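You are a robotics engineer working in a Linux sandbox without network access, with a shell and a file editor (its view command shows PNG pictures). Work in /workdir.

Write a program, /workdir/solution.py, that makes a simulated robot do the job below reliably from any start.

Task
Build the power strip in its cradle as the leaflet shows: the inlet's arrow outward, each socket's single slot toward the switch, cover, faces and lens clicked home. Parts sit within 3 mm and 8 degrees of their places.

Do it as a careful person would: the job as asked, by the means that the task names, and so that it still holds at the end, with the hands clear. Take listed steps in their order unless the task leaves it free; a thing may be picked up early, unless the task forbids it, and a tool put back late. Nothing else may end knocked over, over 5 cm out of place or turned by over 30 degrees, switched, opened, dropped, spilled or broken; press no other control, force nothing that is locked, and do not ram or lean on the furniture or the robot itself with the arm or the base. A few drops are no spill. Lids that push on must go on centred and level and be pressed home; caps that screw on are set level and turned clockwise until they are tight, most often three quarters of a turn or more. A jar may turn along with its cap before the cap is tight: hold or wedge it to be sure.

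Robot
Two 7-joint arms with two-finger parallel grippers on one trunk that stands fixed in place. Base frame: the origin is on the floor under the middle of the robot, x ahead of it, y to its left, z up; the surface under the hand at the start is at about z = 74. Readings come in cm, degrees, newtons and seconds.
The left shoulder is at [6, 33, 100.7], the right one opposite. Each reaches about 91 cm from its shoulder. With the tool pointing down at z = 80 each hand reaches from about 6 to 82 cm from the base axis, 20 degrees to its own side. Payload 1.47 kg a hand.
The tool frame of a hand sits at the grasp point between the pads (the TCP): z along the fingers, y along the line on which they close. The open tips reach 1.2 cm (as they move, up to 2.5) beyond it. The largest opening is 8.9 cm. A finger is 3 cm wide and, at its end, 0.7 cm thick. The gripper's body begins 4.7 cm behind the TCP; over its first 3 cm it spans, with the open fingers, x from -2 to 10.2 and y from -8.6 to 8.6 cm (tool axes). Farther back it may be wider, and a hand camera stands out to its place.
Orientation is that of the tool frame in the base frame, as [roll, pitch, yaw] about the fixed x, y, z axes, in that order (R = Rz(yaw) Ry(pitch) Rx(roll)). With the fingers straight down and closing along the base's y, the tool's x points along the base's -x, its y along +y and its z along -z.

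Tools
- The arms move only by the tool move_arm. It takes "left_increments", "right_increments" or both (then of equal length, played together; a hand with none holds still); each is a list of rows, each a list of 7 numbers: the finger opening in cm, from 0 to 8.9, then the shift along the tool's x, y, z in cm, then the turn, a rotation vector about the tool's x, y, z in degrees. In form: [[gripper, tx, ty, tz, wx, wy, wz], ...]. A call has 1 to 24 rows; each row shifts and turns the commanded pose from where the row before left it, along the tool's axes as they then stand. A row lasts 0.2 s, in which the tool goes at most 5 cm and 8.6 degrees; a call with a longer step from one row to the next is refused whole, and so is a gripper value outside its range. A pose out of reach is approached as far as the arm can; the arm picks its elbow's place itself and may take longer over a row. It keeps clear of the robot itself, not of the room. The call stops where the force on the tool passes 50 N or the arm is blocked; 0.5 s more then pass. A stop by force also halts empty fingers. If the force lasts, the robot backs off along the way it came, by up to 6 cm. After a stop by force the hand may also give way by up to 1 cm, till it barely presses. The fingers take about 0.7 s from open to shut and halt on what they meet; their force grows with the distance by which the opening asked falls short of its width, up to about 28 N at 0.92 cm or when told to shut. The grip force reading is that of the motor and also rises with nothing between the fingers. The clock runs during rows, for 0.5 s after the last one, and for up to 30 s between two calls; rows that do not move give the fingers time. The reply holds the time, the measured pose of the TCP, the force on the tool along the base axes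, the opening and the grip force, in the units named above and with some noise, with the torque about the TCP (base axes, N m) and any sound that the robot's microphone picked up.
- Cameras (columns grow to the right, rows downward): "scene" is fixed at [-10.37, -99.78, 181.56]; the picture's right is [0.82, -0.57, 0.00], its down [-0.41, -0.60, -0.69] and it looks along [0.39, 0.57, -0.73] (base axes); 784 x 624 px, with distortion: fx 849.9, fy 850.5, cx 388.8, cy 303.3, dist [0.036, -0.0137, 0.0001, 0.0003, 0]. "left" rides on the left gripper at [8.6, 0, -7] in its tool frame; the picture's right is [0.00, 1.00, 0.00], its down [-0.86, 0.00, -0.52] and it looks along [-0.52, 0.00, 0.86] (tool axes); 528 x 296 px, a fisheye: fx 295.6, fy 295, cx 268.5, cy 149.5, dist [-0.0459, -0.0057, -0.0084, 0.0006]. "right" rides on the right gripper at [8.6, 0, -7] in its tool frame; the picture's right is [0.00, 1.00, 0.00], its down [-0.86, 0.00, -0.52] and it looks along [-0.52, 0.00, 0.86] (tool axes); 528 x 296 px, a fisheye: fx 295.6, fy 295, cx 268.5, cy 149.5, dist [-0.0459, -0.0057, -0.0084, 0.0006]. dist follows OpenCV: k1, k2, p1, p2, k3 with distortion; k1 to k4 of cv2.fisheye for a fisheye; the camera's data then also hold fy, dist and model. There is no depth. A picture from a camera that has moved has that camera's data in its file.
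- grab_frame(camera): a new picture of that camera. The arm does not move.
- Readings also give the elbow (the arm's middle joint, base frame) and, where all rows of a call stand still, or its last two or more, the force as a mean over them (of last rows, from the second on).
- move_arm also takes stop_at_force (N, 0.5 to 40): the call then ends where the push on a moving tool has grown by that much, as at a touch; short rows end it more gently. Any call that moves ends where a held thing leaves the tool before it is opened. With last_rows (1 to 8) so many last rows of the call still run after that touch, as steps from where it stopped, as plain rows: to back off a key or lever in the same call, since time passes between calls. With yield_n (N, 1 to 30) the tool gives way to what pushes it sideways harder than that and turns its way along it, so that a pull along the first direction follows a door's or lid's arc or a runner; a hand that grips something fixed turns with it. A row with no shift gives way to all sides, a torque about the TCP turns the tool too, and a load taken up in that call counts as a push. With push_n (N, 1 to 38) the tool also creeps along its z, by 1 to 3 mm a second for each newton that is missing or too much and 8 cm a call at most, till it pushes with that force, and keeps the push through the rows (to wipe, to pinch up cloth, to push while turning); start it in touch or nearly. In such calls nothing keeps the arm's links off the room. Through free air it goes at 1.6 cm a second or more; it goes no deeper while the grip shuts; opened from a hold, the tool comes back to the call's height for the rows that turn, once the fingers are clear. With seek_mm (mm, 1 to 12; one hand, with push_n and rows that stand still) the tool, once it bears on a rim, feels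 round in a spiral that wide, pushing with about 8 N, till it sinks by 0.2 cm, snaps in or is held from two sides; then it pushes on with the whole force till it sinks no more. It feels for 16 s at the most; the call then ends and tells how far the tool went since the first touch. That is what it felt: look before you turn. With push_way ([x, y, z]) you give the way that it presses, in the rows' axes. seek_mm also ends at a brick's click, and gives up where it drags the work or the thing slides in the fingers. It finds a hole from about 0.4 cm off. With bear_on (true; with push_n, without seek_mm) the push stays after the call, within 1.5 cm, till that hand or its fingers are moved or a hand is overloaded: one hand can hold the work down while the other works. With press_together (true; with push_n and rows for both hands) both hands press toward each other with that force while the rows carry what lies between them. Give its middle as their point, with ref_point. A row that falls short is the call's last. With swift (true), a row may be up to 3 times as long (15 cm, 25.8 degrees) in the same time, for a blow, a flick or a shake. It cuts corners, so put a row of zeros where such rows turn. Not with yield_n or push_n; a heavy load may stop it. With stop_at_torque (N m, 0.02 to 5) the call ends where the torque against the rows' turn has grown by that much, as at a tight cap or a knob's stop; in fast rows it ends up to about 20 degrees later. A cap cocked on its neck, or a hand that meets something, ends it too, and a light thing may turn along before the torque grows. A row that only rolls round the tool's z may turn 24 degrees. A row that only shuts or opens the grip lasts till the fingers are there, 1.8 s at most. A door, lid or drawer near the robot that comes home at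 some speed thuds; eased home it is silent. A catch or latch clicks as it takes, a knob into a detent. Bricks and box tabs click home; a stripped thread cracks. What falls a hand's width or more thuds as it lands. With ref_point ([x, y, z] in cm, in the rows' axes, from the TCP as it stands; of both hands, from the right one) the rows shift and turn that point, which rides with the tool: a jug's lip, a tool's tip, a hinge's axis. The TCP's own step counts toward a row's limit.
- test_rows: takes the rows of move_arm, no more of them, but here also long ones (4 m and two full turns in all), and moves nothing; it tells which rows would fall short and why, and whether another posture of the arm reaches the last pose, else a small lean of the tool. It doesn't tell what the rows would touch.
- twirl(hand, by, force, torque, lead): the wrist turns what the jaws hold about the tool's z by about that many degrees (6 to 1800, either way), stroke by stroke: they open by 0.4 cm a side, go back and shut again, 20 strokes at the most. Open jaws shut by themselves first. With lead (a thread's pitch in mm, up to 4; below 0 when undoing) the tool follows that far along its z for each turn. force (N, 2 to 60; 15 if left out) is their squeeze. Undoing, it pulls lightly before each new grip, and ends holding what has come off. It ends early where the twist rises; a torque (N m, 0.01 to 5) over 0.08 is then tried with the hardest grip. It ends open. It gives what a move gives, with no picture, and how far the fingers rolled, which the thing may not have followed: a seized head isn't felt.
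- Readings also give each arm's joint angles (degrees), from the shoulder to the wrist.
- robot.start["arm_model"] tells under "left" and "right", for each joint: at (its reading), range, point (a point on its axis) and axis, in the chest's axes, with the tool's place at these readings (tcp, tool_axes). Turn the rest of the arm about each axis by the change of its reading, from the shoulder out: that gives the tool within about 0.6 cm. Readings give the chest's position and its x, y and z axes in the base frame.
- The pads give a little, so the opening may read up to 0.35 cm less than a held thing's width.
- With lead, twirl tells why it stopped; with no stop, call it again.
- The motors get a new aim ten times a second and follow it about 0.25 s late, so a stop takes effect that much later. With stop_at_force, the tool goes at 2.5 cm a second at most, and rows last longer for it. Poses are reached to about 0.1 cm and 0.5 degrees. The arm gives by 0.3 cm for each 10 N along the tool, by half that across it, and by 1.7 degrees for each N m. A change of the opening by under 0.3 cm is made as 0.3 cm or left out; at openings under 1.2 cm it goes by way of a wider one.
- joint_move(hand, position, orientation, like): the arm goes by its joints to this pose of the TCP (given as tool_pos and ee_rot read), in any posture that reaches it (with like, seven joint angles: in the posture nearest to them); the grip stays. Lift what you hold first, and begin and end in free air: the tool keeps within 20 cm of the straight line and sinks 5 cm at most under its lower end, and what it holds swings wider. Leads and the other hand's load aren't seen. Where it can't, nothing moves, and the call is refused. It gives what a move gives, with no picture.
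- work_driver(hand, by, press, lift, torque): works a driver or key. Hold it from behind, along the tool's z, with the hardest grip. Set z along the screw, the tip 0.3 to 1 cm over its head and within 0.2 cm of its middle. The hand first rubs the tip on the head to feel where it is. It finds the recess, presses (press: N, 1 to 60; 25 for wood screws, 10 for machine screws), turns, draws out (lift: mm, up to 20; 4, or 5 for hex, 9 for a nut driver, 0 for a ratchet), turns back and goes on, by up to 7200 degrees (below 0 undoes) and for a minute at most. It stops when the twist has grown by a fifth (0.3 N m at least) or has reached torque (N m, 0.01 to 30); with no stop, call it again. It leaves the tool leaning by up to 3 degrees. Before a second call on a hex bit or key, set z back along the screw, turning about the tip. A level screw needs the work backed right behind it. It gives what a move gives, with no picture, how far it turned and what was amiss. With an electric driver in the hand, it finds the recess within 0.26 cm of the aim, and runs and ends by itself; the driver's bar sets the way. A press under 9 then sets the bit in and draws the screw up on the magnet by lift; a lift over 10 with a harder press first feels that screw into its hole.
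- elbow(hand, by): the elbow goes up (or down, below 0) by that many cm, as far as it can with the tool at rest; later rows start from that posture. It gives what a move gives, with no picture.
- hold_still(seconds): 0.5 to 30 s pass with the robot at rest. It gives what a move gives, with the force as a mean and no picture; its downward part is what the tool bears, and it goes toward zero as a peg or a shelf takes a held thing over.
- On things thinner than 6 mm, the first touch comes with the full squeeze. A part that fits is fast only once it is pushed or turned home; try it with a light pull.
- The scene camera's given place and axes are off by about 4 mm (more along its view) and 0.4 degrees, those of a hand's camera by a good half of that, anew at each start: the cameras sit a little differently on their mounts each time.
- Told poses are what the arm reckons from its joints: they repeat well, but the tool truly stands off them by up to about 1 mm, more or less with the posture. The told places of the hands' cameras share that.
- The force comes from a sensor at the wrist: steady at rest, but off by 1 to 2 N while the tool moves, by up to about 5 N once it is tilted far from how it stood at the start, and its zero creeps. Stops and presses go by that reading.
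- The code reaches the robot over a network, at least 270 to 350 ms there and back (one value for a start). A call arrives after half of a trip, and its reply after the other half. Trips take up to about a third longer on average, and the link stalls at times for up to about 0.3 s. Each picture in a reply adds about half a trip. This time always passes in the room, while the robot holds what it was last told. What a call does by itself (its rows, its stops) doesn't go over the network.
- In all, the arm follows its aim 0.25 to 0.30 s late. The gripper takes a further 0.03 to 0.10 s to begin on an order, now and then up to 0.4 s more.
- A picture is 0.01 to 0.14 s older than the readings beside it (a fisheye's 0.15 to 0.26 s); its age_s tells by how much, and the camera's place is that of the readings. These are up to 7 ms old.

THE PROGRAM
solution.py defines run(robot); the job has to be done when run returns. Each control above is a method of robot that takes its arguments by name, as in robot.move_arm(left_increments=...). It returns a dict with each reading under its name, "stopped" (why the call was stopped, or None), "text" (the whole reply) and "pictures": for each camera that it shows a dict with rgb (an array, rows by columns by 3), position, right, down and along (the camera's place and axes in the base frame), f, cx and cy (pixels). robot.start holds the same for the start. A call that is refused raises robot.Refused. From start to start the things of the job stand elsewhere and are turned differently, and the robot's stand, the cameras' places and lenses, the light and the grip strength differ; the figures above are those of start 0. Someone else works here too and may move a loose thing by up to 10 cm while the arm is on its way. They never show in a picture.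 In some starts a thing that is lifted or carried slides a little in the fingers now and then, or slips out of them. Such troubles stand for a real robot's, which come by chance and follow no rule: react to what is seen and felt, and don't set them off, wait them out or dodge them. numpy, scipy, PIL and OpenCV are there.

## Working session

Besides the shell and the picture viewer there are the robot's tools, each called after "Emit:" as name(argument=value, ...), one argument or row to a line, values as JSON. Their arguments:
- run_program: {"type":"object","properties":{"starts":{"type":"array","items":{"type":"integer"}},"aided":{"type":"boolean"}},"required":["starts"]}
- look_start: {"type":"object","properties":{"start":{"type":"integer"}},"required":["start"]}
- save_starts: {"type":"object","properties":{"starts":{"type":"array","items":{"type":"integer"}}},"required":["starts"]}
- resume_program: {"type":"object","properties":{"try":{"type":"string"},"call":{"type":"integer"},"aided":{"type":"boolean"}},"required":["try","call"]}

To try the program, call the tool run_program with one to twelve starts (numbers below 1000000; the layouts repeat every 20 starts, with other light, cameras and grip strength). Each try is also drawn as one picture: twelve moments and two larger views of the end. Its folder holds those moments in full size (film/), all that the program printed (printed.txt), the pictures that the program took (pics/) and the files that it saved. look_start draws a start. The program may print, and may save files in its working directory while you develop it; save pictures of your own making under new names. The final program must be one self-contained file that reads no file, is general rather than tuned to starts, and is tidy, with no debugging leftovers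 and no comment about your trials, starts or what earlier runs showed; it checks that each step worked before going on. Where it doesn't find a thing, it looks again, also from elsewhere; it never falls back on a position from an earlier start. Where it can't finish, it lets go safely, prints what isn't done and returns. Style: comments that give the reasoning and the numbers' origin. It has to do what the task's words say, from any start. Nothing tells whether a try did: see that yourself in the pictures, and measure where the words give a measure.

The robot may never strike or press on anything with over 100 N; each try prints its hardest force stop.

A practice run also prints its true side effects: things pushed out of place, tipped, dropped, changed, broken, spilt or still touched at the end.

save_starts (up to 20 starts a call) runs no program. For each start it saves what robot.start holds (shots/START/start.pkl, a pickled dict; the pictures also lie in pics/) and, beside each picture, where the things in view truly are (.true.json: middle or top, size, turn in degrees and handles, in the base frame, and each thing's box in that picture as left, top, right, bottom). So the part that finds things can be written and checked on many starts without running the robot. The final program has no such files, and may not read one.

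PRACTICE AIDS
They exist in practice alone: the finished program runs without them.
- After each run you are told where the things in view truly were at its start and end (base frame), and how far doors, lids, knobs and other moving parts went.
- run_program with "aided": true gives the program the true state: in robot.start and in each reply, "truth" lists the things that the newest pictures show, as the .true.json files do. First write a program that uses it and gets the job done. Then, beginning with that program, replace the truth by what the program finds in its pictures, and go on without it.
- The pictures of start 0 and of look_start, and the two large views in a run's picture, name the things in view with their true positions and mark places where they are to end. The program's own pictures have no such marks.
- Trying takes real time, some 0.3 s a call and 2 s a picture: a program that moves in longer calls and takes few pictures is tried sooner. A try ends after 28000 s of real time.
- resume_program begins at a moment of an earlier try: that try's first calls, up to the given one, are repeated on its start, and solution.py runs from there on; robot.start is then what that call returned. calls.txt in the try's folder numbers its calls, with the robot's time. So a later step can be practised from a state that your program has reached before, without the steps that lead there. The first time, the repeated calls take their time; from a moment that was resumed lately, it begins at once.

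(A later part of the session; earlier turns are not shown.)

```bash
cd /workdir && cat mk.sh && wc -l src/* && cat src/i_job.py
```

```text
#!/bin/bash
# dev build: mk.sh [extra python line]; final build: mk.sh final
cd /workdir
if [ "$1" = final ]; then cat src/*.py | grep -v '  #D$' | sed 's/#F //' > solution.py
else (cat src/*.py dev/hook.py; echo "DEV_STEPS=99"; echo "$1") > solution.py; fi
python3 -m py_compile solution.py && wc -l solution.py
    70 src/a_base.py
   286 src/b_vision.py
   203 src/c_parts.py
   341 src/d_find.py
   204 src/e_arm.py
   189 src/f_bench.py
   246 src/g_hands.py
   205 src/h_plan.py
   375 src/i_job.py
  2119 total


# --------------------------------------------------------------------------------------------------
# The job
# --------------------------------------------------------------------------------------------------

# The leaflet's steps: what goes where, in the shell's frame.
STEPS = ([(SHELL, shift())]
         + [(RAIL, shift(RAIL_X, s * RAIL_Y, FLOOR)) for s in SIDES]
         + [(INLET, shift(INLET_X, 0, FLOOR)), (SWITCH, shift(SWITCH_X, 0, FLOOR)), (RESISTOR, shift(LAMP_X, 0, 1.15))]
         + [(BLOCK, shift(x, 0, FLOOR)) for x in SOCKETS[::-1]]
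         + [(SHUTTER, shift(x, 0, FLOOR + 1.7)) for x in SOCKETS[::-1]]
         + [(COVER, shift(0, 0, RIM))]
         + [(FACE, shift(x, 0, RIM + LID - 0.7)) for x in SOCKETS]
         + [(LENS, shift(LAMP_X, 0, RIM + LID - 0.66))])
CLICKS = (COVER, FACE, LENS)
DROP_IN = (SHELL, RESISTOR)  # these have play in their seats; all others are push fits
FIRM = 33.0  # newtons; leaves room under the 50 N stop for the jolt when a part slides in
HARD = 40.0  # for a catch that has not yet taken: the tightest need about 35
TRIES = 8  # for each step
# Where to try a part that misses its seat (tool's x and y). The pads centre it, so a miss is mostly along them.
NUDGES = 0.1 * np.array([(0, 0), (-1, 0), (1, 0), (0, 0), (0, 1), (0, -1), (-2, 0), (2, 0),
                         (-1, 1), (-1, -1), (1, 1), (1, -1)])
SOFTNESS = 0.07  # cm that the arm stays behind its aim for each newton


class Job(Planner):
    def __init__(self, robot):
        super().__init__(robot)
        self.refused = robot.Refused
        self.done = 0  # how many of the leaflet's steps
        self.strip = None  # the shell's frame: where it is to go, then where it is
        self.trims = {}  # for each hand and kind of part, the nudge with which the last one went in

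    def look_closely(self, plan):
        """From over the thing. Gives it as now seen, or None if it no longer lies like that."""
        arm, old = plan.arm, plan.thing
        kind = old.kind
        self.last_seen[kind.part] = old.middle
        arm.opening = plan.opening
        view = self.look_from(arm, self.raised(arm, old.pose @ plan.grasp, CLEAR + 5 * kind.long))
        self.bench.note(view, old)
        thing = min(self.bench.loose(kind.part), key=lambda t: norm(t.middle - old.middle), default=None)
        if thing is None or thing.kind is not kind or thing.might_be or norm(thing.middle - old.middle) > 2.5:
            return None
        view = view.behind(t for t in self.bench.things if t is not thing)
        if kind.stray and len(edge_support(view, thing)) < 20:  # hidden from here, but it has been seen from all round
            return thing
        thing.pose = fit_thing(thing, view, 0.4).pose
        dbg_view("close", view, [thing])  #D
        dbg("close", kind.name, thing.middle, heading(thing.pose), edge_support(view, thing).mean())  #D
        if not shows_lengthwise(view, thing):
            self.bench.things.remove(thing)
            return None
        period = 360 / kind.turns  # of the ways round that look alike, the one it was planned with
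        thing.pose = thing.pose @ turn(z=period * round(wrap(heading(old.pose) - heading(thing.pose)) / period))
        return thing if abs(wrap(heading(old.pose) - heading(thing.pose))) < 12 else None

    def grasp(self, plan):
        """Shut the fingers on the thing between them."""
        arm, thing = plan.arm, plan.thing
        least = min(plan.width, thing.kind.part.size.min()) if plan.action == "set down" else plan.width
        arm.grip(least - 1.2)
        self.bench.things.remove(thing)
        width = arm.width
        if not least - 0.45 < width < plan.width + 0.25:
            arm.grip(max(plan.opening, width + RELEASE))
            raise Trouble(f"the fingers shut to {width:.1f} cm on the {thing.kind.name}")
        # The pads square the part up and centre it; along them it stays where it stood.
        x = untwist(inv(arm.pose) @ thing.pose @ plan.grasp)
        arm.load = thing, twist([x[0], 0, x[2], 0, x[4], 0]) @ inv(plan.grasp)
        arm.held_width, arm.snapped = min(width, least), False
        dbg("held", arm.width, x)  #D

    def pick(self, plan):
        arm, thing = plan.arm, plan.thing
        T = thing.pose @ plan.grasp
        if norm((arm.aim - T)[:2, 3]) > 1.0 or norm(untwist(inv(arm.aim) @ T)[3:]) > 4:
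            self.travel(arm, T)
        if arm.sink(T, TOUCH) > 0.3:
            raise Trouble(f"the fingers met something beside the {thing.kind.name}")
        view = arm.look().behind(t for t in self.bench.things if t is not thing)
        view.screens += [(hand_shape(round(giver.width, 1)), giver.pose) for giver in self.arms if giver.load]
        if len(edge_support(view, thing)) > 20:  # from so low down a neighbour may hide it
            seen = fit_thing(thing, view, 0.2)
            dbg_view("bottom", view, [seen])  #D
            dbg("bottom", seen.middle - thing.middle, heading(seen.pose) - heading(thing.pose), edge_support(view, seen).mean())  #D
            if not shows(view, seen) or norm(seen.middle - thing.middle) > 0.8:
                raise Trouble(f"the {thing.kind.name} is not between the fingers")
            thing.pose = seen.pose
        T = thing.pose @ plan.grasp
        if norm((arm.pose - T)[:3, 3]) > 0.2:
            arm.go(between(arm.aim, shift(z=0.3) @ T) + [T])
        if thing.kind.size[2] < 0.6:  # so flat that the fingertips have to be on the table
            arm.sink(T, 3.0, beyond=0.4, step=0.1)
        self.grasp(plan)

    def strip_offset(self, view):
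        """How far the strip shows from where it is reckoned to be: the arm's own error, and the shell's play."""
        fixed = self.bench.fixed()
        marks = [t for t in fixed if t.kind is not CRADLE]
        if sum(len(edge_support(view.behind(u for u in fixed if u is not t), t)) for t in marks) < 40:
            marks = fixed
        centre, back = shift(*view.tool[:3, 3]), inv(view.pose)

        def offset(x):
            return centre @ twist([x[0], x[1], 0, 0, 0, x[2]]) @ inv(centre)

        terms = [(view.behind(u for u in fixed if u is not t), t.kind.shape, lambda x, t=t: back @ offset(x) @ t.pose)
                 for t in marks]
        x, fit = fit_edges(terms, [0.1, 0.1, 0.2])
        dbg("strip", x, fit)  #D
        dbg_terms("strip", view, terms, x)  #D
        return offset(x)

    def sight_load(self, arm, view):
        """Bring up to date where the part is in the fingers. Gives whether it has stayed as it was taken.

        Sizes that are off by a hair make a small part seem nearer or farther, so only what it has moved
        across the line of sight counts.
        """
        thing, held = arm.load
        middle, back = shift(*apply(held, thing.kind.middle) * (0, 0, 1)), inv(view.pose) @ view.tool
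        sight = (middle - inv(back))[:3, 3] * (1, 0, 1)
        sight /= norm(sight)

        def moved(x):
            return middle @ twist(x[:6] + x[6] * np.r_[sight, 0, 0, 0]) @ inv(middle) @ held

        small = thing.kind.small
        terms = [(view, thing.kind.shape, lambda x: back @ moved(x))]
        still, fit = fit_edges(terms, [0.06, 0.05, 0.02, 0.2, 0.3, 0.2, 0.15 if small else 0.02], search=False)
        slid, better = fit_edges(terms, [0.3, 0.05, 0.3, 0.2, 3.0, 0.2, 0.02])
        across = np.cross(sight, slid[:3])[1]
        dbg("load", still, fit, slid, better, "across", across)  #D
        dbg_terms("load", view, terms, slid if better > fit + 0.07 else still)  #D
        if max(fit, better) < 0.3:
            raise Trouble(f"the {thing.kind.name} does not sit right in the fingers")
        stayed = better < fit + 0.07 or (small and abs(across) < 0.08 and abs(slid[4]) < 3)
        arm.load = thing, moved((still if stayed else slid) * (1, 1, 1, 1, 1, 1, 0))
        return stayed

    def sight(self, arm, goal):
        """The tool's pose that brings the part to its goal in the strip.

        One picture shows both the part in the fingers and the strip under it, so most errors cancel.
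        """
        view = arm.look()
        self.sight_load(arm, view)
        thing, held = arm.load
        return self.strip_offset(view.behind([Thing(thing.kind, view.tool @ held)])) @ goal @ inv(held)

    def let_go(self, arm):
        arm.load = None
        arm.grip(arm.width + RELEASE)
        arm.rise(4.0)

    def press(self, arm, T, force=FIRM):
        """Push down toward T till the force is reached. Gives how far above T the tool is then."""
        return arm.sink(T, force, beyond=0.5 + force * SOFTNESS, step=0.16)

    def seat(self, arm, T):
        """Set the part down at T, and push it home if it needs that. Gives how far it is still up, 0 if it is in."""
        kind = arm.load[0].kind
        touched = high = arm.sink(T, TOUCH, beyond=0.8, step=0.3)
        dbg("touch", kind.name, (arm.pose - T)[:3, 3], untwist(arm.pose @ inv(T))[3:], arm.force)  #D
        if kind not in DROP_IN and touched < 1.2:
            T = shift(*(arm.pose - T)[:2, 3]) @ T  # the seat's bevel has led the hand to the middle
            if touched > 0.5:  # on the rim: a harder push would end in a blow when it slides in
                high = self.press(arm, T, FIRM * 0.6)
            if high < 0.5 and not arm.snapped:
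                high = self.press(arm, T, FIRM / 2 if kind is RAIL else FIRM)
            dbg("pressed", kind.name, (arm.pose - T)[:3, 3], untwist(arm.pose @ inv(T))[3:], arm.force)  #D
        return high * (not arm.snapped and high > (0.5 if touched - high > 0.2 or kind is RESISTOR else 0.25))

    def inspect(self, arm, thing):
        """The thing in the strip as a picture shows it, and how far its worst corner is from its place."""
        arm.grip(OPEN)
        view = arm.look()
        there = Thing(thing.kind, self.strip_offset(view.behind([thing])) @ thing.pose)
        view = view.behind(self.bench.fixed())
        seen = fit_thing(there, view, 0.06, 0.25)
        if not shows_lengthwise(view, seen):
            seen = fit_thing(there, view, 0.4, 0.4)
        corners = np.vstack(thing.kind.shape.solids)
        off = norm(apply(seen.pose, corners) - apply(there.pose, corners), axis=1).max()
        dbg("after", untwist(inv(there.pose) @ seen.pose), off, edge_support(view, seen).mean())  #D
        dbg_view("after", view, [seen])  #D
        return (seen, off) if shows_lengthwise(view, seen) else (None, np.inf)

    def press_top(self, arm, thing):
        """Push the part down with the shut fingertips, which stand over it. Gives whether it is home.

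        A part that rests on its catches is only 0.15 cm up, so for those the snap is what counts.
        """
        arm.grip(0.0)
        top = thing.pose[2, 3] + thing.kind.shape.high[2]
        T = shift(z=top - lowest(hand_shape(0.0), arm.aim)) @ arm.aim
        high = arm.sink(T, TOUCH, beyond=0.5, step=0.3)
        for force in (HARD, HARD) if thing.kind in CLICKS else (FIRM,):
            if -0.4 < high < 0.8 and not arm.snapped:
                high = self.press(arm, T, force)
        dbg("press_top", high, arm.snapped)  #D
        arm.rise(3.0)
        return arm.snapped and abs(high) < 0.4 if thing.kind in CLICKS else abs(high) < 0.25

    def bring_home(self, arm, goal):
        """Carry the part to its goal and push it in; where it misses the seat, try a little to the side."""
        kind = arm.load[0].kind
        hover = shift(z=2.0 + (kind is COVER))
        T = goal @ inv(arm.load[1])
        self.travel(arm, T)
        if arm.sink(hover @ T, TOUCH) > 0.4:
            raise Trouble(f"the {kind.name} met something over its place")
        for nudge in self.trims.get((arm.hand, kind.name), 0.0) + NUDGES:
            T = self.sight(arm, goal) @ shift(*nudge)
            if not self.seat(arm, T):
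                dbg("seated", kind.name, arm.hand, untwist(shift(*nudge) @ inv(T) @ arm.pose), nudge, wrap(heading(T) - heading(self.strip)))  #D
                self.trims[arm.hand, kind.name] = np.clip(nudge, -0.1, 0.1)
                return
            arm.go(between(arm.aim, hover @ T, 1.0))
        raise Trouble(f"the {kind.name} does not go into its place")

    def insert(self, plan):
        arm, thing = plan.arm, Thing(plan.thing.kind, plan.goal)
        try:
            self.bring_home(arm, plan.goal)
        except Slip as slip:
            # Right over its seat it may have dropped in; a small part that falls far bounces off.
            off = slip.where - plan.goal[:3, 3]
            if norm(off[:2]) > 1.0 or thing.kind.small and off[2] > 3.0:
                raise
            print(f"Looking in its seat: {slip}")
            dbg("TROUBLE", slip, "over its seat")  #D
            arm.rise(max(0.0, 4.0 - off[2]))
            return self.confirm(arm, thing, pushed=False)
        self.let_go(arm)
        return self.confirm(arm, thing)

    def confirm(self, arm, thing, pushed=True):
        """Check the part that has just left the fingers in its place, and press it if in doubt."""
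        kind = thing.kind
        seen, off = self.inspect(arm, thing)
        good = off < 0.35 and (arm.snapped if kind in CLICKS else pushed or kind is SHELL)
        # A push on the switch's top would work its rocker, and one on a part that fell askew would jam it.
        if not good and kind not in DROP_IN + (SWITCH,) and (pushed or off < 0.45):
            good = self.press_top(arm, thing)
        if not good:  # one picture does not tell how a small part lies there, so that is searched for
            self.bench.things += [seen] * bool(seen and kind.long)
            self.last_seen[kind] = thing.middle
            raise Trouble(f"the {kind.name} is not home")
        if kind is SHELL:
            thing.pose = self.strip = thing.pose @ twist(untwist(inv(thing.pose) @ seen.pose) * (1, 1, 0, 0, 0, 1))
        thing.loose = False
        self.bench.things.append(thing)

    def set_down(self, arm, goal):
        """Lower what the hand holds till it touches the table, and let go."""
        kind = arm.load[0].kind
        T = goal @ inv(arm.load[1])
        self.travel(arm, T)
        high = arm.sink(T, TOUCH, beyond=1.5)
        dbg("set down", kind.name, high, arm.force)  #D
        dbg_view("setdown", arm.look(), [])  #D
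        self.let_go(arm)
        self.last_seen[kind.part] = goal[:3, 3]

    def put_aside(self, arm):
        """Set what the hand holds on the nearest free place, with the hand turned as it is."""
        thing, held = arm.load
        for spot, angle in itertools.product(self.free_spots(arm.pose[:2, 3], thing.kind)[:150], (0, 45, -45, 90, -90)):
            goal = turn(z=angle) @ arm.pose @ held
            goal = shift(*spot - (*apply(goal, thing.kind.middle)[:2], lowest(thing.kind.shape, goal))) @ goal
            if (self.bench.clear_for(thing.kind, goal)
                    and self.hand_room(arm, goal @ inv(held), arm.width + RELEASE) > 1.0):
                return self.set_down(arm, goal)
        raise Trouble(f"there is no room to put the {thing.kind.name} down")

    def hand_over(self, plan, insertions):
        """Roll the flat rail on edge in the air and pass it to the other hand. Gives that hand's plan."""
        giver = plan.arm
        rolled = plan.goal @ plan.grasp
        level = rolled @ turn(x=90 * giver.side)
        onward = self.taker(plan, plan.goal @ plan.thing.kind.lie, insertions)
        self.travel(giver, level)
        try:
            giver.go(between(giver.aim, rolled))
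            onward.thing.pose = giver.pose @ giver.load[1] @ inv(plan.goal) @ onward.thing.pose
            self.working, onward.arm.opening = onward.arm, onward.opening
            self.travel(onward.arm, shift(z=CLEAR) @ onward.thing.pose @ onward.grasp)
            self.bench.things.append(onward.thing)
            self.pick(onward)
            giver.load = None
            giver.grip(giver.width + 1.5)
        finally:
            self.bench.things = [t for t in self.bench.things if t is not onward.thing]
            if onward.arm.load:  # draw the open fingers off the rail, till there is room to roll back
                away = shift(*-15 * rolled[:3, 2])
                giver.go(between(giver.aim, away @ rolled) + between(away @ rolled, away @ level))
                self.working = giver
                self.park()
                self.working = onward.arm
            else:
                if self.working is onward.arm:
                    self.park()
                self.working = giver
                giver.go(between(giver.aim, level))
        return onward

    def fit_part(self, part, place):
        """One step of the leaflet, from wherever an earlier attempt has left off."""
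        if self.working and self.working.load:
            self.put_aside(self.working)
        insertions = self.insertions(part, self.strip @ place)
        for _ in range(12):
            self.resolve_doubts()
            if len(self.bench.all_of(part)) < part.count:
                self.search(part, self.last_seen.get(part, self.strip[:3, 3]))
                continue
            plan = self.plan(part, insertions)
            dbg("PLAN", plan.thing.kind.name, plan.action, plan.arm.hand, plan.thing.middle, "yaw", heading(plan.thing.pose @ plan.grasp), "lean", lean_of(plan.grasp), plan.width, plan.opening, plan.goal[:3, 3])  #D
            thing = self.look_closely(plan)
            plan = thing and self.pick_plan(thing, Ending(*plan[:6]))
            if not plan:
                continue
            self.pick(plan)
            if plan.action in ("insert", "hand over"):
                return self.insert(plan if plan.action == "insert" else self.hand_over(plan, insertions))
            self.set_down(plan.arm, plan.goal)
            if plan.action == "set down" and not thing.kind.stray:
                self.bench.things.append(Thing(thing.kind, plan.goal, np.inf))  # to be found anew
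        raise Trouble(f"the {part.name} could not be fitted")

    def attempt(self, action, *arguments):
        """Try again after a setback, up to TRIES times in all."""
        for left in range(TRIES)[::-1]:
            try:
                return action(*arguments)
            except (Trouble, self.refused, ValueError) as trouble:  # the last: a fit that had nothing to work on
                dbg("TROUBLE", trouble, traceback.format_exc() if isinstance(trouble, ValueError) else "")  #D
                if self.working: dbg_view("trouble", self.working.look(), [])  #D
                if not left:
                    raise Trouble(trouble) from None
                print(f"Trying again: {trouble}")
                if isinstance(trouble, Slip):
                    self.last_seen[trouble.part] = trouble.where
        return None

    def build(self):
        if self.strip is None:  #D
            self.strip = self.attempt(self.take_stock).pose @ shift(z=PLATE)  #D
        #F self.strip = self.attempt(self.take_stock).pose @ shift(z=PLATE)
        while self.done < len(STEPS):
            dbg_state(self)  #D
            if self.done >= DEV_STEPS: return  #D
            self.bench.upset, self.tried = None, []
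            self.attempt(self.fit_part, *STEPS[self.done])
            self.done += 1

    def withdraw(self):
        if self.working and self.working.load:
            self.put_aside(self.working)
        self.park()


def run(robot):
    job = Job(robot)
    for action in (job.build, lambda: job.attempt(job.withdraw)):
        try:
            action()
        except Exception as trouble:  # whatever it was, the hands still let go and get clear
            dbg(traceback.format_exc())  #D
            print(f"Stopped: {trouble}")
    left = collections.Counter(kind.name for kind, _ in STEPS[job.done:])
    print("Not done: " + ", ".join(f"{name} ({n})" for name, n in left.items()) if left else "The strip is built.")
```

```bash
cd /workdir && cat src/e_arm.py && cat src/g_hands.py
```

```text
# --------------------------------------------------------------------------------------------------
# The arms
# --------------------------------------------------------------------------------------------------

OPEN = 8.9


class Trouble(Exception):
    """A step did not work out; the text says how."""


class NoWay(Trouble):
    """A hand cannot get to where it was sent."""


class Slip(Trouble):
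    def __init__(self, kind, where):
        super().__init__(f"the {kind.name} slipped out of the fingers")
        self.part, self.where = kind.part, where


class Kinematics:
    """One arm, from robot.start["arm_model"], used with its elbow straight up (third joint at 0)."""

    def __init__(self, start, hand):
        model = start["arm_model"][hand]
        chest = np.eye(4)
        chest[:3, :3] = np.array(start["chest axes"], float).T
        chest[:3, 3] = start["chest position"]
        self.at = np.array(model["at"], float)
        self.limits = np.array(model["range"], float)
        self.points = apply(chest, model["point"])
        self.axes = np.array(model["axis"], float) @ chest[:3, :3].T
        self.axes /= norm(self.axes, axis=1, keepdims=True)
        self.tool = shift(*model["tcp"])
        self.tool[:3, :3] = Rotation.from_matrix(np.array(model["tool_axes"], float).T).as_matrix()
        self.tool = chest @ self.tool
        self.shoulder = self.points[0]

    def forward(self, q):
        """The tool's pose, and a point and the axis of each joint."""
        steps = Rotation.from_rotvec(self.axes * np.radians(q - self.at)[:, None]).as_matrix()
        T, points, axes = np.eye(4), np.zeros((7, 3)), np.zeros((7, 3))
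        for i, step in enumerate(steps):
            points[i], axes[i] = apply(T, self.points[i]), T[:3, :3] @ self.axes[i]
            T[:3, 3] = points[i] - T[:3, :3] @ step @ self.points[i]
            T[:3, :3] = T[:3, :3] @ step
        return T @ self.tool, points, axes

    def azimuth(self, T):
        d = T[:3, 3] - self.shoulder
        return np.degrees(np.arctan2(d[1], d[0]))

    def solve(self, T):
        """Joint angles for the pose, or None (damped least squares from a half-bent arm)."""
        q = np.array([self.azimuth(T) * self.axes[0, 2], 0, 0, 100, 0, 80, 0.0])
        now, _, axes = self.forward(q)
        q[6] = wrap((heading(T) - heading(now)) * np.sign(axes[6, 2]))
        for _ in range(20):
            now, points, axes = self.forward(q)
            error = np.r_[T[:3, 3] - now[:3, 3], 30 * cv2.Rodrigues(T[:3, :3] @ now[:3, :3].T)[0][:, 0]]
            if norm(error) < 0.05:
                return wrap(q)
            J = np.vstack([np.cross(axes, now[:3, 3] - points).T, 30 * axes.T])
            J[:, 2] = 0
            step = np.degrees(J.T @ np.linalg.solve(J @ J.T + 0.5 * np.eye(6), error))
            q += step * min(1.0, 25 / np.abs(step).max())
        return None

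    def reaches(self, T, spare=1.0):
        """Whether all joints stay inside their range, with degrees to spare for a drifted elbow.

        The elbow is straight at 23 degrees, and the wrist would flip round where its bend passes 0. The
        robot halts a wrist that comes within some 9 cm of the line through its shoulders.
        """
        if abs(wrap(heading(T) - self.azimuth(T))) < 14 * spare:
            return False
        q, margins = self.solve(T), spare * np.array([10, 5, 0, 4, 10, 5, 17])
        if q is None or (q < self.limits[:, 0] + margins).any() or (q > self.limits[:, 1] - margins).any():
            return False
        ahead, aside, above = self.forward(q)[1][5] - self.shoulder * (1, 0, 1)
        clear = ahead + np.clip(above - 12, 0, 5) > 11 + 3 * spare or abs(aside) > 52
        return clear and q[3] > 28 + 12 * spare and q[5] > 4 + 6 * spare


def reading_pose(reply, hand):
    T = shift(*reply[hand + "_tool_pos"])
    T[:3, :3] = Rotation.from_euler("xyz", reply[hand + "_ee_rot"], degrees=True).as_matrix()
    return T


def between(a, b, step=4.8):
    """Poses from a to b on a straight line, in steps that one row can take."""
    move, rotation = b[:3, 3] - a[:3, 3], untwist(inv(a) @ b)[3:]
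    n = int(max(norm(move) / step, norm(rotation) / 8.2)) + 1
    return [shift(*(move * i / n)) @ a @ turn(*(rotation * i / n)) for i in range(1, n + 1)]


class Arm:
    def __init__(self, robot, hand):
        self.robot, self.hand = robot, hand
        self.side = 1 if hand == "left" else -1
        self.kinematics = Kinematics(robot.start, hand)
        self.lens = np.zeros(6)
        self.load = None  # (thing, its pose in the tool's frame) while the fingers hold it
        self.held_width = 0.0
        self.snapped = False  # whether a snap has been heard since the last grasp
        self.read(robot.start)
        self.aim, self.opening = self.pose, min(self.width, OPEN)
        self.mount = inv(self.pose) @ told_pose(robot.start["pictures"][hand])

    def read(self, reply):
        self.reply, self.pose = reply, reading_pose(reply, self.hand)
        self.width = reply[self.hand + "_gripper_width"]
        self.force = np.array(reply[self.hand + "_wrist_force"], float)  #D
        self.snapped |= "snap" in str(reply.get("heard"))
        self.joints = np.array(reply[self.hand + "_joint angles"], float)

    def look(self):
        return View(self.robot.grab_frame(camera=self.hand)["pictures"][self.hand], self)

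    def play(self, poses, **options):
        """Send the tool through the poses, one row each. Gives the reason if it was stopped."""
        steps = [untwist(inv(a) @ b) for a, b in zip([self.aim] + poses, poses)]
        for first in range(0, len(steps), 24):
            rows = [[float(v) for v in (self.opening, *step)] for step in steps[first:first + 24]]
            self.read(self.robot.move_arm(**{self.hand + "_increments": rows}, **options))
            self.aim = poses[first + len(rows) - 1]
            dbg_move(self, rows, options)  #D
            off = untwist(inv(self.pose) @ self.aim)
            stopped = self.reply["stopped"] or (norm(off[:3]) > 1.2 or norm(off[3:]) > 3) and "the arm fell short"
            if stopped:
                break
        # Rows count from the commanded pose, which is not told. The arm leaves steps under 0.08 cm and
        # 0.5 degrees for later, so that much of the difference from the reading is still owed.
        if stopped and "stop_at_force" in options:
            self.aim = shift(z=self.pose[2, 3] - self.aim[2, 3]) @ self.aim
        elif stopped:
            self.aim = self.pose
        elif norm(steps[-1][:3]) > 0.1:
            self.aim = self.pose @ turn(*np.clip(off[3:], -0.4, 0.4))
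        if self.load and (self.width < self.held_width - 0.25 or "left the tool" in str(stopped)):
            (thing, held), self.load, self.aim = self.load, None, self.pose
            raise Slip(thing.kind, (self.pose @ held)[:3, 3])
        return stopped

    def go(self, poses, **options):
        """The same where nothing should be in the way."""
        stopped = self.play(poses, **options)
        if stopped:
            raise Trouble(f"the {self.hand} hand was stopped: {stopped}")

    def rise(self, by):
        self.go(between(self.aim, shift(z=by) @ self.aim, 2.5))

    def grip(self, opening):
        self.opening = float(np.clip(opening, 0.0, OPEN))
        self.play([self.aim])

    def sink(self, T, force, beyond=0.0, step=0.5):
        """Line up over T and go down to it, or beyond it, till the push has grown by force.

        Gives how far above T the tool is then.
        """
        over = shift(z=self.aim[2, 3] - T[2, 3] - 0.15) @ T
        self.play(between(self.aim, over) + between(over, shift(z=-beyond) @ T, step), stop_at_force=force)
        return self.pose[2, 3] - T[2, 3]

    def swing(self, T):
        """To the pose by the joints, which also puts the elbow back on top. For an empty hand, high up."""
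        angles = Rotation.from_matrix(T[:3, :3]).as_euler("xyz", degrees=True)
        self.read(self.robot.joint_move(hand=self.hand, position=T[:3, 3].tolist(), orientation=angles.tolist(),
                                        like=self.kinematics.solve(T).tolist()))
        dbg("swing", self.hand, self.joints, self.reply["stopped"])  #D
        self.aim = self.pose

    def lift_elbow(self):
        """The elbow drifts sideways as the hand turns; on top it is clear of the table and the other arm."""
        if abs(self.joints[2]) > 35:
            self.read(self.robot.elbow(hand=self.hand, by=40.0))
            dbg("elbow", self.joints, (self.pose - self.aim)[:3, 3], self.reply["stopped"])  #D

    @property
    def wound_up(self):
        """Where the upper arm passes the vertical, the first and third joints may turn far against each other."""
        return abs(self.joints[2]) > 80

    def course(self, a, b):
        """Poses from a to b along a straight line, turning the way round that the last joint allows.

        That joint is at its stop where the camera faces the shoulder, so the hand's heading is counted
        from there, 0 to 360, and changes evenly.
        """
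        azimuth = self.kinematics.azimuth
        round_a, round_b = ((heading(T) - azimuth(T)) % 360 for T in (a, b))
        path = []
        for t in np.linspace(0, 1, int(norm((b - a)[:3, 3]) / 4.5 + abs(round_b - round_a) / 30) + 2)[1:]:
            T = shift(*(a + (b - a) * t)[:3, 3])
            lean = lean_of(a) + (lean_of(b) - lean_of(a)) * t
            T = b if t == 1 else tool_pose(T[:3, 3], azimuth(T) + round_a + (round_b - round_a) * t, lean)
            path += between(path[-1] if path else a, T)
        return path


# --------------------------------------------------------------------------------------------------
# Moving the hands about over the table, and taking stock of it
# --------------------------------------------------------------------------------------------------

TOUCH = 6.0  # newtons; the force reading is off by up to 2 while the tool moves
CLEAR = 7.0  # travelling height of the lowest point; the switch in the strip stands 5.5 cm high
DOWN = 31.0  # the lean at which a hand's camera looks straight down


class Hands:
    def __init__(self, robot):
        self.arms = [Arm(robot, "right"), Arm(robot, "left")]
        self.bench = Bench(74.0)  # the task's rough height, until a touch has measured it
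        self.working = None  # the arm that is over the table; the other one waits at its side
        self.last_seen = {}  # for each kind of part, where to look first if one goes missing

    def bodies(self, arm, T):
        """The hand and what it holds, as (shape, pose), with the tool at T."""
        load = [(arm.load[0].kind.shape, T @ arm.load[1])] if arm.load else []
        return [(hand_shape(round(arm.opening if not load else arm.width, 1)), T)] + load

    def raised(self, arm, T, height=CLEAR):
        lowest = min(apply(pose, shape.points)[:, 2].min() for shape, pose in self.bodies(arm, T))
        return shift(z=max(0.0, self.bench.level + height - lowest)) @ T

    def route(self, arm, start, end):
        """A way between two raised poses, or None.

        At either end the hand may move off to one side, and comes upright if it goes far. That gets it
        round the leaflet and the arm's own limits, and keeps a load over bare table rather than over the
        open strip and the other parts.
        """

        def room(T):
            return min(self.bench.room_to_stands(*body) for body in self.bodies(arm, T))

        def exits(T):
            steps = [apply(turn(z=way), (by, 0, 0)) for by in (7, 12, 20, 30) for way in range(0, 360, 45)]
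            aside = [tool_pose(T[:3, 3] + d, heading(T), lean_of(T) * (norm(d) < 15)) for d in steps]
            return [T] + [self.raised(arm, pose) for pose in aside]

        @functools.lru_cache(None)
        def leg(i, j):
            """The poses from one stop to another, or None if the hand cannot go that way."""
            if i == j:
                return []
            if not all(arm.kinematics.reaches(stops[k]) for k in (i, j) if k not in (0, last)):
                return None
            path = arm.course(stops[i], stops[j])
            free = all(room(T) > need for T in path) and all(arm.kinematics.reaches(T, 0.3) for T in path[1::2])
            return path if free else None

        @functools.lru_cache(None)
        def cost(i, j):
            line = np.linspace(stops[i][:2, 3], stops[j][:2, 3], 25)
            crowded = np.clip(2 - self.bench.at(spaces, line) / 3, 0, 1).mean()  # within 3 to 6 cm of something
            return (2 + norm(line[-1] - line[0]) * (1 + 4 * crowded * bool(arm.load))) * (i != j)

        need, spaces = min(1.5, room(start) - 0.15, room(end) - 0.15), self.bench.spaces()
        stops = exits(start) + exits(end)
        last = len(stops) // 2
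        ways = [((0, i), (i, j), (j, last)) for i in range(last) for j in range(last, 2 * last)]
        for way in sorted(ways, key=lambda way: sum(cost(*pair) for pair in way)):
            if all(leg(*way[k]) is not None for k in (0, 2, 1)):
                return sum((leg(*pair) for pair in way), [])
            if leg.cache_info().currsize > 250:
                break
        return None

    def travel(self, arm, T):
        """To over T. One arm at a time works over the table, and one that has wound up unwinds at its side first."""
        if self.working not in (None, arm):
            self.park()
        elif arm.wound_up and not arm.load and norm((T - arm.aim)[:2, 3]) > 10:
            with contextlib.suppress(Trouble):
                self.park()
        self.working = arm
        self.cross(arm, T)

    def cross(self, arm, T):
        """Straight up, then across to over T."""
        start = self.raised(arm, arm.aim)
        if start[2, 3] > arm.aim[2, 3] + 0.3:
            arm.go(between(arm.aim, start, 2.5))
        path = self.route(arm, arm.aim, self.raised(arm, T))
        if path is None:
            raise NoWay(f"there is no free way for the {arm.hand} hand")
        start = arm.aim
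        stopped = arm.play(path)
        arm.lift_elbow()
        if stopped:
            arm.go(arm.course(arm.aim, start))
            raise Trouble(f"the {arm.hand} hand was stopped: {stopped}")

    def waiting_pose(self, arm):
        spot = arm.kinematics.shoulder + (27, 17 * arm.side, 0)
        return tool_pose((spot[0], spot[1], self.bench.level + 32), arm.kinematics.azimuth(shift(*spot)) + 180)

    def park(self):
        arm = self.working
        if arm:
            self.cross(arm, self.waiting_pose(arm))
            if arm.wound_up:
                with contextlib.suppress(arm.robot.Refused):
                    arm.swing(self.waiting_pose(arm))
        self.working = None

    def look_from(self, arm, T):
        self.travel(arm, T)
        if arm.aim[2, 3] > T[2, 3] + 0.5 and arm.sink(T, TOUCH) > 0.4:
            raise Trouble("the hand met something on its way down to look")
        return arm.look()

    def viewpoint(self, arm, point, distance, around, lean):
        """The tool's pose that has the point in the middle of the picture, or None if it cannot be there.

        around is the hand's heading, counted from where its camera is on the shoulder's side.
        """
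        T = tool_pose((0, 0, 0), arm.kinematics.azimuth(shift(*point)) + around, lean)
        T = shift(*(point - apply(T @ arm.mount, (0, 0, distance)))) @ T
        free = self.bench.room(hand_shape(OPEN), T) > 1.5
        return T if free and arm.kinematics.reaches(T) and arm.kinematics.reaches(self.raised(arm, T)) else None

    def survey(self):
        """Pictures straight down from 48 cm, where the fingertips pass over anything up to 35 cm high."""
        views = []
        for arm in self.arms:
            arm.opening = OPEN
            arm.rise(max(0.0, self.bench.level + 38 - arm.pose[2, 3]))
        for arm in sorted(self.arms, key=lambda a: -a.side * a.pose[1, 3]):
            arm.swing(shift(z=6) @ self.waiting_pose(arm))
        for arm in self.arms[::-1]:
            # The fingers hide the near third of a picture, so one covers 32 cm along x and 80 along y.
            for x, y in ([(x, 27) for x in (27, 47, 67)] if arm.side > 0 else
                         [(x, -42) for x in (27, 47, 67)] + [(x, -10) for x in (67, 47, 27)]):
                point = np.array([x, y, self.bench.level])
                around = 180 - arm.kinematics.azimuth(shift(*point))
                T = self.viewpoint(arm, point, 48, around, DOWN if x > 30 else 15)
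                if T is not None:
                    views.append(self.look_from(arm, T))
        self.bench.note_all(views)
        return views

    def look_at(self, point, distance, yaws, leans):
        """A picture with the point in its middle, by the nearer hand if it can; None if neither can."""
        arms = sorted(self.arms, key=lambda a: norm(a.kinematics.shoulder - point) - 15 * (a is self.working))
        for arm, lean, yaw in itertools.product(arms, leans, yaws):
            T = self.viewpoint(arm, point, distance, yaw - arm.kinematics.azimuth(shift(*point)), lean)
            if T is not None:
                arm.opening = OPEN
                with contextlib.suppress(NoWay):
                    return self.look_from(arm, T)
        return None

    def resolve_doubts(self):
        """From one side a toppled part may be a plain box, so it is looked at over all four corners."""
        for thing in [t for t in self.bench.things if t.might_be]:
            yaws = sorted((heading(thing.pose) + np.array([45, 135, 225, 315])) % 360)
            views = [self.look_at(thing.middle, 16 + 8 * thing.kind.long, [yaw], (-10, 5, 20)) for yaw in yaws]
            if any(views):
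                self.bench.identify(thing, list(filter(None, views)))
            thing.might_be, thing.seen_from = None, 0.0  # if out of reach, it is taken for what it seems

    def look_on_table(self, kind, spot):
        view = self.look_at(np.append(spot, self.bench.level), 30 + 8 * kind.long,
                            (180, 150, 210, 120, 240, 60, 300), (DOWN, 0, 55))
        if view:
            self.bench.note(view)
            self.resolve_doubts()

    def look_on_things(self, part, spot):
        """For a small part that has fallen on the strip or leans on something: from above and from all round."""
        point = np.append(spot, self.bench.level)
        views = [self.look_at(point + (0, 0, 2), 26, [yaw], (DOWN, 15)) for yaw in (180, 90)]
        views += [self.look_at(point + (0, 0, 2), 20, [yaw], (5, 20)) for yaw in (45, 135, 225, 315)]
        views = list(filter(None, views))
        if len(views) > 2:
            self.bench.things += filter(None, [find_stray(part, views, point, self.bench.things)])
        for v in views: dbg_view("stray", v, self.bench.things)  #D

    def search(self, kind, near):
        """Look for one more thing of the kind: round a place, then in ever wider rings, then along the strip."""
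        known, self.bench.upset, near = len(self.bench.all_of(kind)), kind, near[:2]
        grid = sorted(itertools.product((32, 50, 68, 82), range(-70, 71, 20)), key=lambda spot: norm(spot - near))
        looks = [(self.look_on_table, spot) for spot in [near, near - (8, 0), near + (8, 0), *grid]]
        looks.insert(7, (self.look_on_things, near))
        for cradle, x in itertools.product(self.bench.all_of(CRADLE), (-9, 9)):
            looks.append((self.look_on_things, apply(cradle.pose, (x, 0, 0))[:2]))
        for look, spot in looks:
            if look == self.look_on_table or kind.small:
                look(kind, spot)
            if len(self.bench.all_of(kind)) > known:
                return
        raise Trouble(f"no {kind.name} was found")

    def touch_level(self, arm, cradle):
        """The table's height, from a touch of the shut fingertips on the cradle's plate."""
        spot = apply(cradle.pose, (-6, 0, PLATE + tip_reach(0)))
        T = tool_pose(spot, arm.kinematics.azimuth(shift(*spot)) + 180)
        arm.opening = 0.0
        self.travel(arm, T)
        arm.sink(shift(z=1.0) @ T, TOUCH)
        high = arm.sink(T, 3.0, beyond=1.0, step=0.1)
        dbg("level", arm.hand, high, arm.force)  #D
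        arm.rise(3.0)
        arm.opening = OPEN
        if abs(high) > 0.8:
            raise Trouble("the cradle's plate was not felt")
        return self.bench.level + high

    def calibrate(self, arm, cradle, views):
        """Find how the camera truly sits on the hand, from the cradle seen from several sides and heights."""
        views = [v for v in views if v.arm is arm]
        for end, rounds in ((-14, (90, 180, 270)), (14, (240, 120))):
            for around in rounds:
                T = self.viewpoint(arm, apply(cradle.pose, (end, 0, PLATE)), 15.5, around, 0)
                if T is not None:
                    with contextlib.suppress(NoWay):
                        views.append(self.look_from(arm, T))

        def placed(x):
            return cradle.moved([x[6], x[7], 0, 0, 0, x[8]])

        terms = [(v, CRADLE.shape, lambda x, told=v.told: inv(told @ twist(x[:6])) @ placed(x)) for v in views]
        x, fit = fit_edges(terms, [0.3] * 6 + [0.5, 0.5, 1.0])  # the task puts the mounting within 3 mm, 0.3 degrees
        arm.lens, cradle.pose = x[:6], placed(x)
        dbg("calibrated", arm.hand, x, fit, len(views), cradle.pose[:3, 3], heading(cradle.pose))  #D
        for v in views: dbg_view("cal", v, [cradle])  #D

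    def take_stock(self):
        """Find everything, then measure the table's height and the cameras, and go over the pictures again."""
        views = self.survey()
        if not self.bench.all_of(CRADLE):
            self.search(CRADLE, np.array([50.0, 0.0]))
        cradle = self.bench.all_of(CRADLE)[0]
        level = self.touch_level(self.arms[0], cradle)
        cradle.pose = shift(z=level - self.bench.level) @ cradle.pose
        for arm in self.arms[::-1]:
            self.calibrate(arm, cradle, views)
        self.bench = Bench(level)
        self.bench.things.append(cradle)
        self.bench.note_all(views)
        dbg_things(self.bench.things)  #D
        return cradle
```

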